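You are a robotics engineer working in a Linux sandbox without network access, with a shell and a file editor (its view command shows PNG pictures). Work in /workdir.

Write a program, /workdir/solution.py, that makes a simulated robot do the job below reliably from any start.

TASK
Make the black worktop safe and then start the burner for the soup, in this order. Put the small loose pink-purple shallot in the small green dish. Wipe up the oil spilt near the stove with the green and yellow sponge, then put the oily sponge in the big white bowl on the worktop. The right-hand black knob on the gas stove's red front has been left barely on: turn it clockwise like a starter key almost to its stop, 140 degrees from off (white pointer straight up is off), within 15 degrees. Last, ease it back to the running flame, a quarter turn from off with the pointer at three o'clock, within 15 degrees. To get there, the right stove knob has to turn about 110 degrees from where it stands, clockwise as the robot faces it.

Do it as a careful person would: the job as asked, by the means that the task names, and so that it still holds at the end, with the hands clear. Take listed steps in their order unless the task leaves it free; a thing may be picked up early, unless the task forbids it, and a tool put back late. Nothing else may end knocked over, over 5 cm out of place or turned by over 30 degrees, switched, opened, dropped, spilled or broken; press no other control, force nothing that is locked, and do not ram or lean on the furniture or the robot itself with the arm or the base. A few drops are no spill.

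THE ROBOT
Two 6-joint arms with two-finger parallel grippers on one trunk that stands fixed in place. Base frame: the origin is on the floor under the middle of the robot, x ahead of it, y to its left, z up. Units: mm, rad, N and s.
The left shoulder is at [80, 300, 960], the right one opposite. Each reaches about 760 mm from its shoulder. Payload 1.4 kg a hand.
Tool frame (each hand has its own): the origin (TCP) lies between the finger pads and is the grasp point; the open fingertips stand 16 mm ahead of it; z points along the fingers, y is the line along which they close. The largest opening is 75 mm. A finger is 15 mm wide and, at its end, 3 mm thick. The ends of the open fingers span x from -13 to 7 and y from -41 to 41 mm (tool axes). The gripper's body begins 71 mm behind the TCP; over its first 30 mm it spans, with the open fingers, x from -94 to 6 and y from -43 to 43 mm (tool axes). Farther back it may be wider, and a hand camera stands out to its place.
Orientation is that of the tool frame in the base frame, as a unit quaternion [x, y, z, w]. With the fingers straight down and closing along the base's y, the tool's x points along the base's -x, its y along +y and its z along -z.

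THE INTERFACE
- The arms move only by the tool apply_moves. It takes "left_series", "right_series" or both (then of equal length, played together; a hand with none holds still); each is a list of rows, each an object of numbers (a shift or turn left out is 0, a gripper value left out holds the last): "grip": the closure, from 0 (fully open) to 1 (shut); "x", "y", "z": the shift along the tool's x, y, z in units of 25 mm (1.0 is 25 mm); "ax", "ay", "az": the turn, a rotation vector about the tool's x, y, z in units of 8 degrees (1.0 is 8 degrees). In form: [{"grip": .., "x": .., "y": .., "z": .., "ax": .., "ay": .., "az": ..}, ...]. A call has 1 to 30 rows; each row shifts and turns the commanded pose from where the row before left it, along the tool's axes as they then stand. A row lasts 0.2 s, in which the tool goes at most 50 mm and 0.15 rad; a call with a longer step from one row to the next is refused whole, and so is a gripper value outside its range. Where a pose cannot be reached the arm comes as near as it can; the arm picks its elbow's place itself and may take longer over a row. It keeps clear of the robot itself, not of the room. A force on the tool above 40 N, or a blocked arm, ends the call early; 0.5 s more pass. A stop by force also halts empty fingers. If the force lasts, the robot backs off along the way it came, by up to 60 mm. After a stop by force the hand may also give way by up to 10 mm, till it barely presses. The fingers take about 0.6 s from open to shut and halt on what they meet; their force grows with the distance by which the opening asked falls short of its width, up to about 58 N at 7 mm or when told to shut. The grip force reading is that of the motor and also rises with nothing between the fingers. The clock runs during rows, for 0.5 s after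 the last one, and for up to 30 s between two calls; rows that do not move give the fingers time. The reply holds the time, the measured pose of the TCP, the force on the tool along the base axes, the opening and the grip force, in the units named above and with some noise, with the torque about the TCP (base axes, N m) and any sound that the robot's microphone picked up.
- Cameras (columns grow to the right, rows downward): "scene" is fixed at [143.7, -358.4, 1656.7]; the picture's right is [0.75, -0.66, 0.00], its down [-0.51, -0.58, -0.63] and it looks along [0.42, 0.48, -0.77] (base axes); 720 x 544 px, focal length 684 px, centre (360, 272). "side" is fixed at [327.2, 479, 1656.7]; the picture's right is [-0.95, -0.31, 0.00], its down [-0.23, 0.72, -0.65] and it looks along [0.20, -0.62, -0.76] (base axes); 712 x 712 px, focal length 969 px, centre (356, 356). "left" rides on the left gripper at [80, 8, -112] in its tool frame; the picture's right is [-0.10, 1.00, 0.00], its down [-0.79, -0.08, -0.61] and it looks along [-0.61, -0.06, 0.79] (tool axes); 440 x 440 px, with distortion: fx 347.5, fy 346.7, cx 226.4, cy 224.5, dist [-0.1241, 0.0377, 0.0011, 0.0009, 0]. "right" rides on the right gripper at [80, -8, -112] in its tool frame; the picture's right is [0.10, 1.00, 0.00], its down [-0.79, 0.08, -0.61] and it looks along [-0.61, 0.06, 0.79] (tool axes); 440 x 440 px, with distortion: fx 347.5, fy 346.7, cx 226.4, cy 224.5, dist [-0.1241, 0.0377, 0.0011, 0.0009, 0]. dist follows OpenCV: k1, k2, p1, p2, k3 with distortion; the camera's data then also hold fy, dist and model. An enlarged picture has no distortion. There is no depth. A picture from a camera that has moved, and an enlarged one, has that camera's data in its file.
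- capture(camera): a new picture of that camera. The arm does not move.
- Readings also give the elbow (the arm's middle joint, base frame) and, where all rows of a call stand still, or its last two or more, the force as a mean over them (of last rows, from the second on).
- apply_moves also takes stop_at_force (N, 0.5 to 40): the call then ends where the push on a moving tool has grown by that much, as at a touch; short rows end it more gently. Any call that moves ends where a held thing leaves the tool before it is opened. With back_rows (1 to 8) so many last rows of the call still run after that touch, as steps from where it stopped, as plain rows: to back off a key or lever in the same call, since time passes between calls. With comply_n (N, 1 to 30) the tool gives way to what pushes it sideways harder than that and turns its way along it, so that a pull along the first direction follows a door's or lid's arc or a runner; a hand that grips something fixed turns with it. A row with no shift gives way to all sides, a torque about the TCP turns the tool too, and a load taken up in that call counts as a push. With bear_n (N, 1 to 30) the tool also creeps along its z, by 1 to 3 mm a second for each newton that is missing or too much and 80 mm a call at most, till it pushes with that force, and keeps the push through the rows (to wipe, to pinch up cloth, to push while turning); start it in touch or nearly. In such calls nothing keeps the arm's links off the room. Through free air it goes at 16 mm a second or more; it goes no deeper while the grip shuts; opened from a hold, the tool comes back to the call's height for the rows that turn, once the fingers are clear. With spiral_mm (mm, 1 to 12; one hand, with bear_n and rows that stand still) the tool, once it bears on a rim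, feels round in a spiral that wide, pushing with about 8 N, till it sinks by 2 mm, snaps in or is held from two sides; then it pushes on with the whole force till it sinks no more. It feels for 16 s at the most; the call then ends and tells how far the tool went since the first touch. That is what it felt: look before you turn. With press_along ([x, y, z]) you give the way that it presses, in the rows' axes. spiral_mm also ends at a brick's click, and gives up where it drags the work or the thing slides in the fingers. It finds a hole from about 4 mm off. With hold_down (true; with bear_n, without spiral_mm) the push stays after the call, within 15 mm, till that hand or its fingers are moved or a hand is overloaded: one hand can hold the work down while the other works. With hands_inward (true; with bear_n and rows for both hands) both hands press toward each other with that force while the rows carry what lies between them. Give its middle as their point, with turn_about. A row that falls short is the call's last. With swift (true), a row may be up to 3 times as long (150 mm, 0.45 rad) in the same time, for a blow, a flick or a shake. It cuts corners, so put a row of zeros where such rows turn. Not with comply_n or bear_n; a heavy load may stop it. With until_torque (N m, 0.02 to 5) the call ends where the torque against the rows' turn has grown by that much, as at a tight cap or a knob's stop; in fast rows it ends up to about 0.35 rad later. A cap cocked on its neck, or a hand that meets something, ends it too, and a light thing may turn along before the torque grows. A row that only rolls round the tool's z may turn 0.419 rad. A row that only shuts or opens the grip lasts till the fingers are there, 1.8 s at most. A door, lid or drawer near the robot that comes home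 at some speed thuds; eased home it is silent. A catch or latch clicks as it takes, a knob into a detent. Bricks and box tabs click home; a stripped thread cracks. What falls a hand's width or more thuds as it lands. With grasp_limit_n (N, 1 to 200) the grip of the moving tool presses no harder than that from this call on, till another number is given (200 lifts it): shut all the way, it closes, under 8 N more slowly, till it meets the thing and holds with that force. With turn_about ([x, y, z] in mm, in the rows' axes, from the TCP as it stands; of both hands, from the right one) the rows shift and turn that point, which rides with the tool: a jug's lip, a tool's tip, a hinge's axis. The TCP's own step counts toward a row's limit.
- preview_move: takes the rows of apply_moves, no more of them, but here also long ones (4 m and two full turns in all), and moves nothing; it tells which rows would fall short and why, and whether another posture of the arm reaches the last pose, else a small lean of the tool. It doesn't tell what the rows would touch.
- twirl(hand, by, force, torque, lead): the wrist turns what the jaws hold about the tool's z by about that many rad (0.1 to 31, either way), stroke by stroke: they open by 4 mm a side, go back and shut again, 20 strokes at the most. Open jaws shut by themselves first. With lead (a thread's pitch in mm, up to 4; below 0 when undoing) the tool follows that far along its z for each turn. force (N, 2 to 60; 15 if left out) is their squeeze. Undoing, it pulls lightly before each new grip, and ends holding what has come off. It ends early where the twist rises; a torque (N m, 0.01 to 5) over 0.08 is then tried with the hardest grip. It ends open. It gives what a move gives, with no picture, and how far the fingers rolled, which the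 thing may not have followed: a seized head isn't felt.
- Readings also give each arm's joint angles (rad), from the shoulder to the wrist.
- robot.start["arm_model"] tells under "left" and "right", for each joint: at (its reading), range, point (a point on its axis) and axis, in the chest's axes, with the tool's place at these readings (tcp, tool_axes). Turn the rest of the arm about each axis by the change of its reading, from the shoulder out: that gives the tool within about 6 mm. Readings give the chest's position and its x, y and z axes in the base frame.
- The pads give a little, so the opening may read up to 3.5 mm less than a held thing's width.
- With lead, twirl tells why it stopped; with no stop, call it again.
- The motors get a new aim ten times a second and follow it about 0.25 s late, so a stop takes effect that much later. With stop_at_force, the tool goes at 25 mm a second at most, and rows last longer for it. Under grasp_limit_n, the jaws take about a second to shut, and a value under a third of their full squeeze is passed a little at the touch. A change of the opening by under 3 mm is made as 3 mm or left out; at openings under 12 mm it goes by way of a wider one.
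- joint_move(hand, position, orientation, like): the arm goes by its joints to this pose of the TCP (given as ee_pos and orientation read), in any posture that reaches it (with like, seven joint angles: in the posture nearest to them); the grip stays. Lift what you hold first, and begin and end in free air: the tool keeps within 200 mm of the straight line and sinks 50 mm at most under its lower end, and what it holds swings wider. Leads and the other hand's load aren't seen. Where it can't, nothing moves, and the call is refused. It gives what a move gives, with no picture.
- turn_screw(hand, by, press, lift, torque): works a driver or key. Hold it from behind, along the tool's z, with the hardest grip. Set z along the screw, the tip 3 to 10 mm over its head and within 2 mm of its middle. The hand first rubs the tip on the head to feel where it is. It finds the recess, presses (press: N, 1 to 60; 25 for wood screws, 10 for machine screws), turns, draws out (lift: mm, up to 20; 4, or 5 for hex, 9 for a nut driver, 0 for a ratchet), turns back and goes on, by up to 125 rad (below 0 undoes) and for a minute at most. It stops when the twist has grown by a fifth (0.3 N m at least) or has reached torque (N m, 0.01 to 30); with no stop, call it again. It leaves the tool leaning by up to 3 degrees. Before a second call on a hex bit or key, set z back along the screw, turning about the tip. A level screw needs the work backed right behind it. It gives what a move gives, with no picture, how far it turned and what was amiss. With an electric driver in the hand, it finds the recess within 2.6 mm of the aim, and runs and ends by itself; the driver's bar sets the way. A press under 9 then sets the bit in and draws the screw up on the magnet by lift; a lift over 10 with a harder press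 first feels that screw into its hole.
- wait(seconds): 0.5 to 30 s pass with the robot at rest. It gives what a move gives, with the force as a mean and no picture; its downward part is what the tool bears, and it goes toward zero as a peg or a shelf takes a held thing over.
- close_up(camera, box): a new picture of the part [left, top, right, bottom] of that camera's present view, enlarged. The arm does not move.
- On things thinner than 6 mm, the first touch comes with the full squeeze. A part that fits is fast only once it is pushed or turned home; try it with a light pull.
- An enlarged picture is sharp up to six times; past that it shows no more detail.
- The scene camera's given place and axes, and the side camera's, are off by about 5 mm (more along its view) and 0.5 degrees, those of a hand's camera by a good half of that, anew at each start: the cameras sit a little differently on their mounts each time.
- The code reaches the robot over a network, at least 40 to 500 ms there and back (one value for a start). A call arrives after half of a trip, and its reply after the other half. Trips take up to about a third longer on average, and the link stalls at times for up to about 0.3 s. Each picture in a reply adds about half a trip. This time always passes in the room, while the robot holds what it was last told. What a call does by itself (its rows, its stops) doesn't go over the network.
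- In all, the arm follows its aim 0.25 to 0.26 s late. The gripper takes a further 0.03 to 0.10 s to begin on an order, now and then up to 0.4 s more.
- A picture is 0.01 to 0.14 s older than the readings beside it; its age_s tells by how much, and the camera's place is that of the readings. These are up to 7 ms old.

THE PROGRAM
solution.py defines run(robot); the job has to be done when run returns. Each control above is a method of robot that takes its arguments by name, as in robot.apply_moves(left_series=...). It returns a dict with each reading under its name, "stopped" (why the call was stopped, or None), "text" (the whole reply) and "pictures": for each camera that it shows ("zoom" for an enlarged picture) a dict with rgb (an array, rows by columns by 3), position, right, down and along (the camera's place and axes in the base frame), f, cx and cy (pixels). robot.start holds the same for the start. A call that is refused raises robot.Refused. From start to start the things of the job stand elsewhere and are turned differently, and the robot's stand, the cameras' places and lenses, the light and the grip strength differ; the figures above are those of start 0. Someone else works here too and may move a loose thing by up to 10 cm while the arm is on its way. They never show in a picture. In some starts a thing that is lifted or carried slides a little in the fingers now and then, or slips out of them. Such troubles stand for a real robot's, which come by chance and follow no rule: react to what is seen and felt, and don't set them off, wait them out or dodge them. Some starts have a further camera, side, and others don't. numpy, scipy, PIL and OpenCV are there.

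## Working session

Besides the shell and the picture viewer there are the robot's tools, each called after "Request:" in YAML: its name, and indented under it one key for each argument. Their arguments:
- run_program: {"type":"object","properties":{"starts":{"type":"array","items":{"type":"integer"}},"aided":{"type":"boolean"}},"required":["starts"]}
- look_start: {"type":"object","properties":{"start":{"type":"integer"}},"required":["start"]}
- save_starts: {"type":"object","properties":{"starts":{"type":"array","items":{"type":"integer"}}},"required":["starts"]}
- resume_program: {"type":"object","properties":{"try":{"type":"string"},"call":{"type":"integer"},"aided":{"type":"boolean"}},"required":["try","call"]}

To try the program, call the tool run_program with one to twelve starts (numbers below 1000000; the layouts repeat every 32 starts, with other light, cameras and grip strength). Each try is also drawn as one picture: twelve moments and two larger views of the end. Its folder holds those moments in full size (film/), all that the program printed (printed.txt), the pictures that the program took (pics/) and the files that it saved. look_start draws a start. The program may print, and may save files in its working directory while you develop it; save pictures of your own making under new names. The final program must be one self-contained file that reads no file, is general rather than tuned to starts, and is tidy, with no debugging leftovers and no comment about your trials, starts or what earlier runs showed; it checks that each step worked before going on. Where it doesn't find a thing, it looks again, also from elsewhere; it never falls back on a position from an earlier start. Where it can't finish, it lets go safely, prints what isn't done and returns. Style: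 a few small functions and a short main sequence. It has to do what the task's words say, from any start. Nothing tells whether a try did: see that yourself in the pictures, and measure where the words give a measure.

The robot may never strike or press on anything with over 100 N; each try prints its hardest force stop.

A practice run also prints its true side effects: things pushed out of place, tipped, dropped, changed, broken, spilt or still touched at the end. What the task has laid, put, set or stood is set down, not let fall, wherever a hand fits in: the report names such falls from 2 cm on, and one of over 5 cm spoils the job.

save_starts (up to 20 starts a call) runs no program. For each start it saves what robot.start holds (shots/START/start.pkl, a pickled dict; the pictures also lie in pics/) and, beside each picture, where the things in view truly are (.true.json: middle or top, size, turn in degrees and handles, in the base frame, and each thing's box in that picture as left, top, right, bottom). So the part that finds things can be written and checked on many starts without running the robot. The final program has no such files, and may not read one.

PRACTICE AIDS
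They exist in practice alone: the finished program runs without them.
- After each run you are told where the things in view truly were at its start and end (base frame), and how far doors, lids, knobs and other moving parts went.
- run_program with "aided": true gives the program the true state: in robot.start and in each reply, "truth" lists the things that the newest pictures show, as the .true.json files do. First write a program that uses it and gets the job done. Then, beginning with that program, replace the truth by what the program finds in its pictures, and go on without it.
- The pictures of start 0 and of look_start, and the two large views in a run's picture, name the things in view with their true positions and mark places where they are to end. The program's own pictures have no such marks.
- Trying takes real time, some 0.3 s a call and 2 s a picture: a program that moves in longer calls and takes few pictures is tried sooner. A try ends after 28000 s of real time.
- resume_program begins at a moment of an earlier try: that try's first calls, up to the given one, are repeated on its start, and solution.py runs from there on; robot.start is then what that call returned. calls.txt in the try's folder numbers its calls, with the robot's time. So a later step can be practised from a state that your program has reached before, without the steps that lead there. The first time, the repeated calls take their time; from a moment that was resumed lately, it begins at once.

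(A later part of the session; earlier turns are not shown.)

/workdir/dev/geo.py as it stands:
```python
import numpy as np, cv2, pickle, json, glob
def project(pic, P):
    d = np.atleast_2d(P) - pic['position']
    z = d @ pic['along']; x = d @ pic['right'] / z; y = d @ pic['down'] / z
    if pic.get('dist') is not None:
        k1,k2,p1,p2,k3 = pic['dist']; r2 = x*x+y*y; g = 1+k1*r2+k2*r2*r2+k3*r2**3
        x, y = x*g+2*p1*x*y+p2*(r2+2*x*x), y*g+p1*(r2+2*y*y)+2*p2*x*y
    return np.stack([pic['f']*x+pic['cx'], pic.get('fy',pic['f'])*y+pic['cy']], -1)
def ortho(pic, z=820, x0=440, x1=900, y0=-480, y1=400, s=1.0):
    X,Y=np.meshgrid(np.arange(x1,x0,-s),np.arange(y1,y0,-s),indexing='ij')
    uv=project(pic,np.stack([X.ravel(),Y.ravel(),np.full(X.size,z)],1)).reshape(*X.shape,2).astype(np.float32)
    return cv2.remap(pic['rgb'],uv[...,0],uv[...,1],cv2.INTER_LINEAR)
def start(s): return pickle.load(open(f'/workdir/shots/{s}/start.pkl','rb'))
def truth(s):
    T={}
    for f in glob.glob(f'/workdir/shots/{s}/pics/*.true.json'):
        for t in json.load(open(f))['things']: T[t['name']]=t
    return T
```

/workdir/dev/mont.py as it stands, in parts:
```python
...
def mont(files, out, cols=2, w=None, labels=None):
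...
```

View /workdir/dev/m1.png

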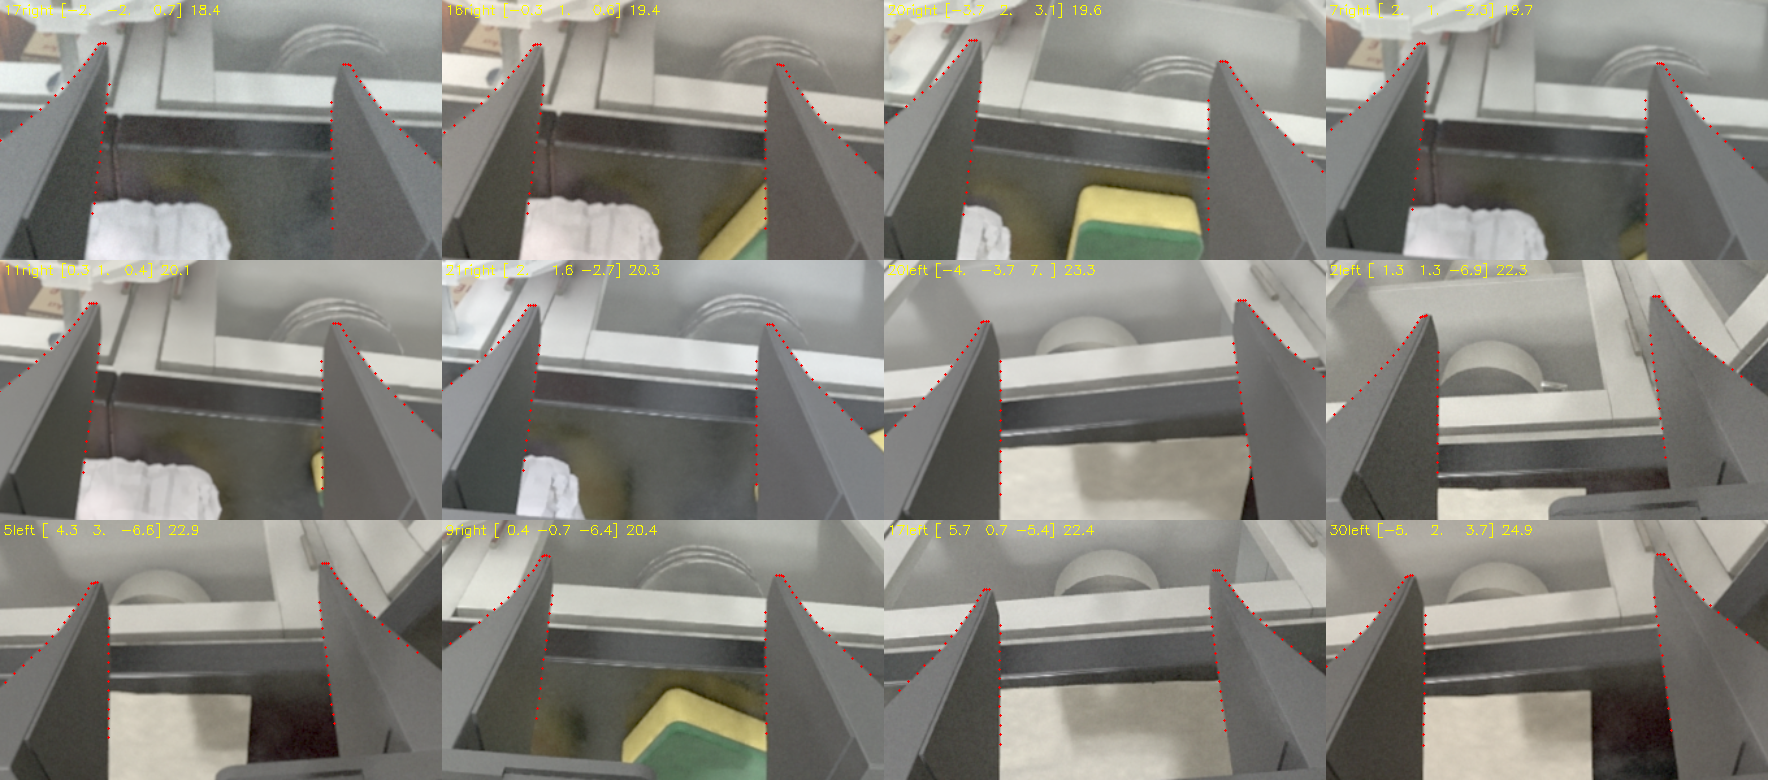

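```bash
cd /workdir; cat > dev/p1_vision.py <<'E'
"""Shallot into the dish, oil wiped up, sponge into the bowl, burner started.

Lengths are in mm, angles in degrees, places in the base frame.  The arms read their own
pose a few degrees wrong, so each hand keeps a Kalman filter over that error and over the
places of the things that its camera sees, and it steers by the filtered values.
"""
from collections import namedtuple
from itertools import product

import cv2
import numpy as np
from scipy.ndimage import map_coordinates
from scipy.optimize import least_squares
from scipy.spatial.transform import Rotation

WORKTOP = 820.0
OPEN = 75.0
UP = np.array([0.0, 0.0, 1.0])


class Trouble(Exception):
    """A step cannot be finished."""


# ---------------------------------------------------------------- geometry

def turn(vector):
    return Rotation.from_rotvec(np.radians(vector)).as_matrix()


def turn_between(start, end):
    """The rotation vector, in the axes of start, that takes it to end."""
    return np.degrees(Rotation.from_matrix(start.T @ end).as_rotvec())


def lean(heading, tilt, roll=0.0, cant=0.0):
    """Tool axes with the fingers tilted from straight down toward a compass heading."""
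    return (turn([0, 0, heading]) @ turn([cant, 0, 0]) @ turn([0, 180 - tilt, 0])
            @ turn([0, 0, roll]))


def rings(profile, count=32):
    """Points on a body of revolution about z, from its (radius, height) pairs."""
    a = np.linspace(0, 2 * np.pi, count, endpoint=False)
    return np.vstack([np.c_[r * np.cos(a), r * np.sin(a), np.full(count, z)] for r, z in profile])


def block(length, width, radius, heights):
    """Points on an upright block with rounded corners."""
    corners = rings([(radius, z) for z in heights], 24) @ turn([0, 0, 7.5])
    return corners + np.sign(corners) * [length / 2 - radius, width / 2 - radius, 0]


def outside(points, polygon):
    """How far 2D points lie outside the convex hull of a polygon (negative inside)."""
    hull = polygon[cv2.convexHull(polygon.astype(np.float32), returnPoints=False)[:, 0]]
    normals = (np.roll(hull, -1, 0) - hull)[:, ::-1] * [1, -1]
    normals /= np.linalg.norm(normals, axis=1, keepdims=True) + 1e-9
    return (points @ normals.T - (hull * normals).sum(1)).max(1)


def fingers(opening):
    """Corner points of the two fingers, in the tool frame."""
    h = opening / 2
    one = np.array([[7, h, 16], [7, h + 3, 16], [-7, h, 15], [-7, h + 3, 15],
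                    [7, h, -62], [7, h + 27, -62], [-62, h, -62], [-62, h + 27, -62]])
    return [one, one * [1, -1, 1]]


# ---------------------------------------------------------------- pictures

class View:
    """A hand camera's picture, undistorted and white-balanced, and where it was taken."""

    def __init__(self, picture, position, axes, opening, mount):
        self.tool = position, axes
        self.lens = np.array([[picture['f'], 0, picture['cx']],
                              [0, picture['fy'], picture['cy']], [0, 0, 1]])
        self.eye = (picture['position'] - position) @ axes + mount
        self.eye_axes = axes.T @ np.c_[picture['right'], picture['down'], picture['along']]
        rgb = cv2.undistort(picture['rgb'], self.lens, np.array(picture['dist'], float))
        self.shape = rgb.shape[:2]
        body = np.array(list(product((-94, 8), (-70, 70), (-58, -75))))
        self.blind = np.any([self.fill(self.pixels(part), 4) for part in fingers(opening) + [body]], 0)
        self.blind[:3] = self.blind[-3:] = self.blind[:, :3] = self.blind[:, -3:] = True
        grey = np.median(rgb[self.fill(self.pixels(body), 0)], 0) + 1
        self.rgb = cv2.GaussianBlur((rgb * (grey.mean() / grey)).astype(np.float32), (0, 0), 0.8)

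    def pixels(self, points):
        """Where points of the tool frame lie in the picture."""
        seen = (points - self.eye) @ self.eye_axes @ self.lens.T
        return seen[..., :2] / np.maximum(seen[..., 2:], 5.0)

    def placed(self, error):
        """The tool's true position and axes, given the error of its reading."""
        return self.tool[0] + error[3:6], turn(error[:3]) @ self.tool[1]

    def project(self, points, error):
        position, axes = self.placed(error)
        return self.pixels((points - position) @ axes)

    def ray(self, pixel, error):
        position, axes = self.placed(error)
        direction = axes @ self.eye_axes @ np.linalg.solve(self.lens, [*pixel, 1])
        return position + axes @ self.eye, direction / np.linalg.norm(direction)

    def on_level(self, pixel, height, error):
        """The point at this height that a pixel shows."""
        origin, direction = self.ray(pixel, error)
        return origin + direction * (height - origin[2]) / min(direction[2], -1e-3)

    def fill(self, pixels, grow):
        mask = np.zeros(self.shape, np.uint8)
        hull = cv2.convexHull(np.clip(np.round(pixels), -9999, 9999).astype(np.int32))
        cv2.fillConvexPoly(mask, hull, 1)
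        return widen(mask, grow)


def widen(mask, by):
    disc = cv2.getStructuringElement(cv2.MORPH_ELLIPSE, (2 * by + 1, 2 * by + 1))
    return cv2.dilate(mask.astype(np.uint8), disc) > 0


def find_mount(view):
    """How far the camera sits off its given place, from the open fingers' outline."""
    z, t = np.linspace(-22, 12, 14), np.linspace(3, 50, 16)
    edges = [np.c_[0.73 * z - 16.9, 0 * z + 37.5, z],
             np.c_[0 * t + 6.5, 40.1 + 0.043 * t + 0.0046 * t * t, 16 - t],
             np.array([[6.5, y, 13.5] for y in (38.2, 39.0, 39.8)])]
    edges += [edge * [1, -1, 1] for edge in edges]
    along = np.vstack([np.gradient(view.pixels(edge), axis=0) for edge in edges])
    along /= np.linalg.norm(along, axis=1, keepdims=True)
    slopes = np.gradient(cv2.GaussianBlur(np.log(view.rgb.mean(2) + 10), (0, 0), 0.9))
    best = np.zeros(3)
    for step, count in ((1.0, 9), (0.3, 3)):
        offsets = best + step * np.array(list(product(range(-count, count + 1), repeat=3)))
        where = view.pixels(np.vstack(edges) - offsets[:, None]).T[::-1]
        down, right = (map_coordinates(slope, where, order=1).T for slope in slopes)
        contrast = np.sqrt(abs(down * along[:, 0] - right * along[:, 1])).sum(1)
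        best = offsets[np.argmax(contrast - 0.02 * (offsets ** 2).sum(1))]
    return best


def strong(score, floor):
    """Where a colour score stands out, with the border at half of its local peak."""
    return score > np.maximum(floor, 0.5 * cv2.dilate(score, np.ones((7, 7))))


def pink(rgb):
    r, g, b = cv2.split(rgb)
    return strong(r - g, np.maximum(22, 0.15 * r)) & (abs(g - b) < 0.7 * (r - g))


def green(rgb):
    r, g, b = cv2.split(rgb)
    return strong(g - r, np.maximum(11, 0.13 * g)) & (g > b)


def yellow(rgb):
    r, g, b = cv2.split(rgb)
    return strong(np.minimum(r, g) - b, np.maximum(32, 0.2 * g)) & (r < 1.35 * g)


def spongy(rgb):
    both = (green(rgb) | yellow(rgb)).astype(np.uint8)
    return cv2.morphologyEx(both, cv2.MORPH_CLOSE, np.ones((5, 5))) > 0


def white(rgb):
    bright = strong(rgb.min(2) - 40, 35).astype(np.uint8)
    bright &= rgb.max(2) < 1.3 * rgb.min(2)
    return cv2.morphologyEx(bright, cv2.MORPH_CLOSE, np.ones((7, 7))) > 0


# A thing's outline points (origin under its middle), its colour, the turns in which it
# looks different, and by how many mm its true outline may differ from the points.
Shape = namedtuple('Shape', 'points colour turns slack')
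SHAPES = {
    'sponge': Shape(np.vstack([block(96, 66, 8, (1, 30)), block(93, 63, 7, (32,))]),
                    spongy, range(0, 180, 10), 0.6),
    'dish': Shape(rings([(38, 22), (37, 19), (18, 1)]), green, (0,), 0.8),
    'shallot': Shape(rings([(15 * np.cos(a), 13 + 13 * np.sin(a))
                            for a in np.linspace(-1.4, 1.4, 11)], 20), pink, (0,), 1.5),
    'bowl': Shape(rings([(89.5, 85), (82, 60), (64, 28), (42, 8)], 48), white, (0,), 2.0),
}


def posed(name, place):
    """A thing's outline points at a place (x, y, z, turn)."""
    return SHAPES[name].points @ turn([0, 0, place[3]]).T + place[:3]


def on_worktop(place):
    """Whether a place is one where the robot could work."""
    return 440 < place[0] < 900 and abs(place[1]) < 430


def overlap(view, mask, hidden, pixels):
    """How well an outline matches a colour mask: 1 if full inside and empty around."""
    inside = view.fill(pixels, 0)
    seen, rim = inside & ~hidden, widen(inside, 7) & ~widen(inside, 2) & ~hidden
    whole = cv2.contourArea(cv2.convexHull(pixels.astype(np.float32)))
    if seen.sum() < max(0.55 * whole, 60) or not rim.any():
        return 0.0
    return mask[seen].mean() - mask[rim].mean()


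def fit_outline(view, name, border, place, error):
    """Shift and turn a thing on the worktop till its outline lies on the border points."""
    def misfit(v):
        return outside(border, view.project(posed(name, place + np.insert(v, 2, 0)), error))
    change = np.zeros(3)
    for scale in (8, 2):
        change = least_squares(lambda v: np.r_[misfit(v), v / 100], change, loss='cauchy',
                               f_scale=scale, max_nfev=15).x
    return place + np.insert(change, 2, 0)


def border_of(mask, hidden):
    """Up to 150 points on the border of a mask, but none where the view is cut off."""
    lines = cv2.findContours(mask.astype(np.uint8), cv2.RETR_EXTERNAL, cv2.CHAIN_APPROX_NONE)[0]
    points = np.vstack([line[:, 0] for line in lines])
    points = points[~widen(hidden, 2)[points[:, 1], points[:, 0]]]
    return points[::len(points) // 150 + 1].astype(float)


def detect(view, name, hidden, error, guess):
    """Find a thing on the worktop.  Returns (place, border points), or None."""
    shape = SHAPES[name]
    mask = shape.colour(view.rgb) & ~hidden
    count, labels, stats, middles = cv2.connectedComponentsWithStats(mask.astype(np.uint8))
    half, best = shape.points[:, 2].max() / 2, (0.6, None)
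    for i in range(1, count):
        first = np.r_[view.on_level(middles[i], WORKTOP + half, error)[:2], WORKTOP, 0]
        if stats[i, cv2.CC_STAT_AREA] < 100 or not on_worktop(first):
            continue
        size = view.fill(view.project(posed(name, first), error), 0).sum()
        border = border_of(labels == i, hidden)
        if stats[i, cv2.CC_STAT_AREA] < 0.3 * size or len(border) < 20:
            continue
        starts = [first + [0, 0, 0, angle] for angle in shape.turns[::6]]
        for start in starts + ([] if guess is None else [guess]):
            place = fit_outline(view, name, border, start, error)
            pixels = view.project(posed(name, place), error)
            score = overlap(view, labels == i, hidden, pixels)
            if score > best[0] and on_worktop(place):
                best = score, (place, border)
    return best[1]


# ---------------------------------------------------------------- what a hand believes

class Belief:
    """Kalman filter over a hand's pose error (turn, shift) and the places of things."""

    def __init__(self):
        self.mean = np.zeros(6)
        self.cov = np.diag([3.0, 3.0, 3.0, 1.0, 1.0, 6.0]) ** 2
        self.slots = {}
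        self.tool = None

    @property
    def error(self):
        return self.mean[:6]

    def place(self, name):
        return self.mean[self.slots[name]].copy() if name in self.slots else None

    def reset(self, name, place, spread):
        """Forget all about a thing but a rough place."""
        if name not in self.slots:
            self.slots[name] = len(self.mean) + np.arange(4)
            self.mean, self.cov = np.pad(self.mean, (0, 4)), np.pad(self.cov, (0, 4))
        slot = self.slots[name]
        self.mean[slot], self.cov[slot], self.cov[:, slot] = place, 0, 0
        self.cov[slot, slot] = np.square(spread)

    def drift(self, position, axes):
        """Let the pose error grow less certain with the change of posture."""
        if self.tool is not None:
            way = np.linalg.norm(position - self.tool[0])
            angle = np.linalg.norm(turn_between(self.tool[1], axes))
            spread = [0.15 + 0.002 * way + 0.015 * angle] * 3 + [0.3 + 0.012 * way + 0.04 * angle] * 3
            self.cov[:6, :6] += np.diag(spread) ** 2
        self.tool = position, axes

    def update(self, name, misfit, start, limit=np.inf):
        """Take in a measurement, misfit(error, place), unless it is too surprising."""
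        slot = np.r_[0:6, self.slots[name]]
        mean, cov = self.mean[slot], self.cov[np.ix_(slot, slot)]
        root = np.linalg.cholesky(cov)

        def residuals(v):
            state = mean + root @ v
            return np.r_[misfit(state[:6], state[6:]), v]
        fit = least_squares(residuals, np.linalg.solve(root, np.r_[mean[:6], start] - mean),
                            max_nfev=30)
        if fit.x @ fit.x > limit:
            return False
        gain = self.cov[:, slot] @ np.linalg.inv(cov)
        narrowed = root @ np.linalg.inv(fit.jac.T @ fit.jac) @ root.T
        self.mean += gain @ root @ fit.x
        self.cov += gain @ (narrowed - cov) @ gain.T
        return True


def softened(misfit, noise):
    """Outline errors as about a dozen independent measurements that outliers cannot sway."""
    return np.sign(misfit) * np.sqrt(4 * np.log1p((misfit / noise) ** 2 / 4) * 12 / len(misfit))


def sight(belief, view, name, hidden):
    """Update the belief with one thing in a view.  Returns whether it was seen."""
    known = belief.place(name)
    found = detect(view, name, hidden, belief.error, known)
    if found is None:
        return False
    place, border = found
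    pixels = view.project(posed(name, place), belief.error)
    border = border[abs(outside(border, pixels)) < 4 + 0.08 * np.ptp(pixels, axis=0).max()]
    if len(border) < 20:
        return False
    noise = 0.5 + SHAPES[name].slack * view.lens[0, 0] / np.linalg.norm(place[:3] - view.ray((0, 0), belief.error)[0])

    def misfit(error, where):
        return softened(outside(border, view.project(posed(name, where), error)) + 0.5, noise)
    if known is not None:
        place[3] = known[3] + (place[3] - known[3] + 90) % 180 - 90
    if known is None or not belief.update(name, misfit, place, limit=25):
        belief.reset(name, place, (60, 60, 0.3, 30))
        belief.update(name, misfit, place)
    return True


def sight_all(belief, view, names, hidden):
    """Update the belief with the named things.  Returns the names of those seen."""
    seen = []
    belief.drift(*view.tool)
    for name in names:
        if sight(belief, view, name, hidden):
            seen.append(name)
            hidden = hidden | view.fill(view.project(posed(name, belief.place(name)), belief.error), 3)
    return seen
E
cat > dev/tv.py <<'E'
import sys,time; sys.path.insert(0,'/workdir/dev')
from p1_vision import *
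import geo,pickle; from mont import mont
def mkview(pic,last,h,mount): return View(pic,np.array(last[h+'_ee_pos']),Rotation.from_quat(last[h+'_orientation']).as_matrix(),last[h+'_grip_width'],mount)
for run in sys.argv[1:]:
    L=pickle.load(open(run+'/log.pkl','rb')); s=int(run.split('start')[1]); T=geo.truth(s%32); st=geo.start(s)
    mount=find_mount(mkview(st['pictures']['right'],st,'right',0)); print(run,mount)
    B=Belief(); ims=[]
    for tag,cam,pic,last,tr in L:
        t0=time.time(); v=mkview(pic,last,cam,mount); seen=sight_all(B,v,list(SHAPES),v.blind)
        print(tag,np.round(B.error,1),' '.join(f"{n}{'*' if n in seen else ''}{np.round(B.place(n)[:2]-T[m]['centre'][:2],1)}" for n,m in (('sponge','sponge'),('dish','sauce dish'),('shallot','shallot'),('bowl','noodle bowl')) if n in B.slots),round(time.time()-t0,1))
        o=np.clip(v.rgb[...,::-1],0,255).astype(np.uint8).copy(); o[v.blind]//=2
        for n in B.slots: cv2.polylines(o,[cv2.convexHull(np.round(v.project(posed(n,B.place(n)),B.error)).astype(np.int32))],True,(255,255,0) if n in seen else (0,0,255))
        ims.append(o)
    mont(ims,'/workdir/dev/m1.png',5,360)
E
python3 dev/tv.py runs/004_start{1,20,0}
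```

```text
runs/004_start1 [-0.3  2.   0. ]
p0 [-0.1  0.6  0.  -0.  -0.   0.4] sponge*[ 1.  -2.5] dish*[ 2.4 -9. ] shallot*[ 4.7 -3. ] 0.2
p1 [-0.8  0.7  3.   0.2 -1.4  1.5] sponge*[1.7 2.9] dish*[1.7 3.5] shallot*[1.2 4.7] bowl*[6.7 8.3] 0.2
p2 [-1.   0.7  2.8 -0.1 -0.7 -0.6] sponge*[1.8 1.4] dish[2.1 1. ] shallot*[1.4 2.7] bowl*[7.8 4.6] 0.2
p3 [-0.8  0.8  3.2 -0.2  0.5  0. ] sponge*[1.8 1.8] dish[1.6 2.3] shallot*[0.7 3.4] bowl[6.1 5.9] 0.2
p4 [-1.4  1.   2.7  0.9 -2.  -1. ] sponge*[2.1 2.1] dish*[2.5 3.3] shallot[1.  3.8] bowl[6.1 7. ] 0.2
p5 [-1.4  0.9  2.3  0.6 -1.6 -1.2] sponge[2.7 1.8] dish*[4.  2.5] shallot*[1.9 3.2] bowl[8.  6.6] 0.3
p6 [-1.5  0.9  2.6  0.5 -0.8 -2.3] sponge*[2.7 1.7] dish[4.1 2.5] shallot*[1.9 3.1] bowl[8.1 6.5] 0.2
p7 [-1.6  0.8  2.7 -1.5  0.8 -3.4] sponge*[2.9 1.8] dish*[4.7 2.5] shallot*[2.3 3.4] bowl[8.7 6.9] 0.3
p8 [-1.5  0.7  2.8  2.4 -1.8 -2.8] sponge*[2.9 1.9] dish*[4.7 2.8] shallot*[2.2 3.5] bowl*[8.9 6.7] 0.3
p9 [-0.6  0.1  3.3  2.  -0.  -1.1] sponge*[3.2 2.3] dish*[5.2 3.8] shallot*[2.2 4.2] bowl[8.9 8.1] 0.2
p10 [-2.1  1.8  2.5 -0.2 -0.3 -0.3] sponge*[3.2 2.2] dish*[5.7 3.4] shallot*[2.9 4.4] bowl[9.7 8. ] 0.3
p11 [-2.4  1.8  3.4  2.   0.4 -1.7] sponge*[3.5 2.2] dish*[6.3 3.5] shallot[3.2 4.4] bowl[10.1  8.3] 0.2
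p12 [-1.   0.7  3.5  0.5  1.8  1.5] sponge*[3.4 2.6] dish*[5.7 4.6] shallot*[2.6 4.9] bowl[8.8 9.4] 0.2
runs/004_start20 [-3.7  2.   3.1]
p0 [-1.7  3.   0.1  0.   0.   1.7] sponge*[0.4 1.7] dish*[ 4.7 -2.4] shallot*[11.8  3.4] 0.2
p1 [-2.7  2.9  3.2  0.4 -0.9  2.1] sponge[3.9 7.5] dish*[ 3.7 10.8] shallot*[ 4.2 11.9] bowl*[ 7.  15.6] 0.2
p2 [-3.1  2.6  3.  -1.  -0.  -1.1] sponge[4.3 5.2] dish[5.5 7.1] shallot*[5.8 8.5] bowl*[ 9.3 11.7] 0.2
p3 [-2.4  2.6  3.4 -0.2  2.3 -0.8] sponge*[4.6 6. ] dish[5.6 8.7] shallot*[ 5.8 10. ] bowl[ 9.5 13.6] 0.2
p4 [-2.6  3.1  2.7  0.6 -0.6 -2.3] sponge[4.7 6.9] dish[ 5.9 10.2] shallot*[ 6.4 11.7] bowl[10.3 15.3] 0.1
p5 [-3.1  2.4  2.7 -3.5 -3.2 -5.7] sponge*[3.7 5.6] dish[5.1 6.5] shallot*[6.6 8.5] bowl*[11.9  9.9] 0.2
p6 [-3.3  2.4  2.9 -3.6 -2.8 -6.2] sponge[3.8 5.6] dish[5.1 6.6] shallot*[6.3 8.2] bowl[11.3 10. ] 0.2
p7 [-4.3  1.2  3.6 -5.6 -0.7 -8. ] sponge*[125.4  69.4] dish[6.2 5.6] shallot*[6.7 7. ] bowl[12.   9.4] 0.3
p8 [-3.2  2.2  1.6  3.1 -1.4 -9.6] sponge[125.7  69.3] dish*[7.3 4.7] shallot*[6.3 6. ] bowl[11.7  8.9] 0.3
p9 [-2.9  1.5  3.3  2.4 -1.5 -7.2] sponge[125.8  71.5] dish*[6.9 7.1] shallot*[5.5 7.6] bowl[10.4 11.4] 0.2
p10 [-4.2  3.2  2.6  0.4 -2.5 -3.3] sponge*[5.1 0.1] dish*[7.3 6.1] shallot*[6.  7.2] bowl[11.1 10.7] 0.3
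p11 [-3.9  3.   2.9  0.2 -2.  -2.5] sponge[5.  0.1] dish[7.4 6.3] shallot*[6.  7.3] bowl[11.  10.8] 0.1
p12 [-2.1  2.1  3.7 -2.8 -3.7 -0.4] sponge*[3.9 2.5] dish*[7.2 7.2] shallot*[5.6 7.8] bowl[10.5 11.7] 0.2
runs/004_start0 [ 2.  -0.3  0. ]
p0 [ 0.9  1.9 -0.   0.  -0.   0.3] sponge*[4.1 1.7] dish*[4.4 1.4] shallot*[2.4 2.9] 0.2
p1 [ 0.9  2.1  0.6 -0.4 -1.2 -0.4] sponge*[3.7 3.9] dish*[3.9 4.5] shallot*[1.8 5.6] bowl*[8.5 8.7] 0.3
p2 [ 0.6  2.4  0.1  0.3 -0.3 -2. ] sponge*[3.6 1.1] dish*[ 3.8 -0.1] shallot*[2.8 2.6] bowl*[10.1  3.3] 0.3
p3 [ 1.1  2.1  0.3  0.3  0.9 -0.8] sponge*[3.8 2. ] dish*[4.2 1.1] shallot[2.9 3.7] bowl[10.7  5.1] 0.1
p4 [ 0.8  2.3  0.   0.8 -2.5 -2.2] sponge*[4.  2.1] dish*[4.6 1.2] shallot*[3.3 4.1] bowl[11.5  5.5] 0.2
p5 [ 0.4  3.2  0.4  0.9 -1.  -2.8] sponge*[4.  1.7] dish[ 4.5 -0. ] shallot*[3.8 3.8] bowl*[13.9  3.3] 0.2
p6 [ 0.7  3.1  0.3  1.1 -0.3 -3.1] sponge*[4.  1.5] dish[ 4.5 -0.4] shallot*[3.9 3.6] bowl[14.2  2.9] 0.1
p7 [ 0.8  2.1  0.3  0.2  0.6 -3.2] sponge*[4.1 1.4] dish*[ 4.7 -0.4] shallot*[3.8 3.6] bowl[14.3  3. ] 0.2
p8 [ 0.9  2.3  0.3  1.8 -2.9 -5.2] sponge*[4.  1.5] dish*[ 4.7 -0.2] shallot*[3.9 3.6] bowl[14.3  3.2] 0.3
p9 [ 1.9  1.9  0.7  1.  -0.1 -2. ] sponge*[4.2 2.1] dish*[5.1 1.1] shallot*[3.6 4.3] bowl[13.9  5. ] 0.3
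p10 [ 0.5  2.5  0.1  1.8 -1.1 -3.6] sponge*[4.2 2.4] dish*[5.4 1.4] shallot*[4.1 5.1] bowl[14.4  5.4] 0.2
p11 [ 0.7  2.3  0.3  0.6  0.3 -2.5] sponge*[4.3 2.5] dish*[5.6 1.6] shallot*[4.  5.1] bowl[14.3  5.9] 0.2
p12 [ 1.5  1.8  0.2 -0.4  1.9  0.1] sponge*[4.2 2.9] dish*[5.3 2.4] shallot*[3.7 5.5] bowl[13.7  6.6] 0.3
```

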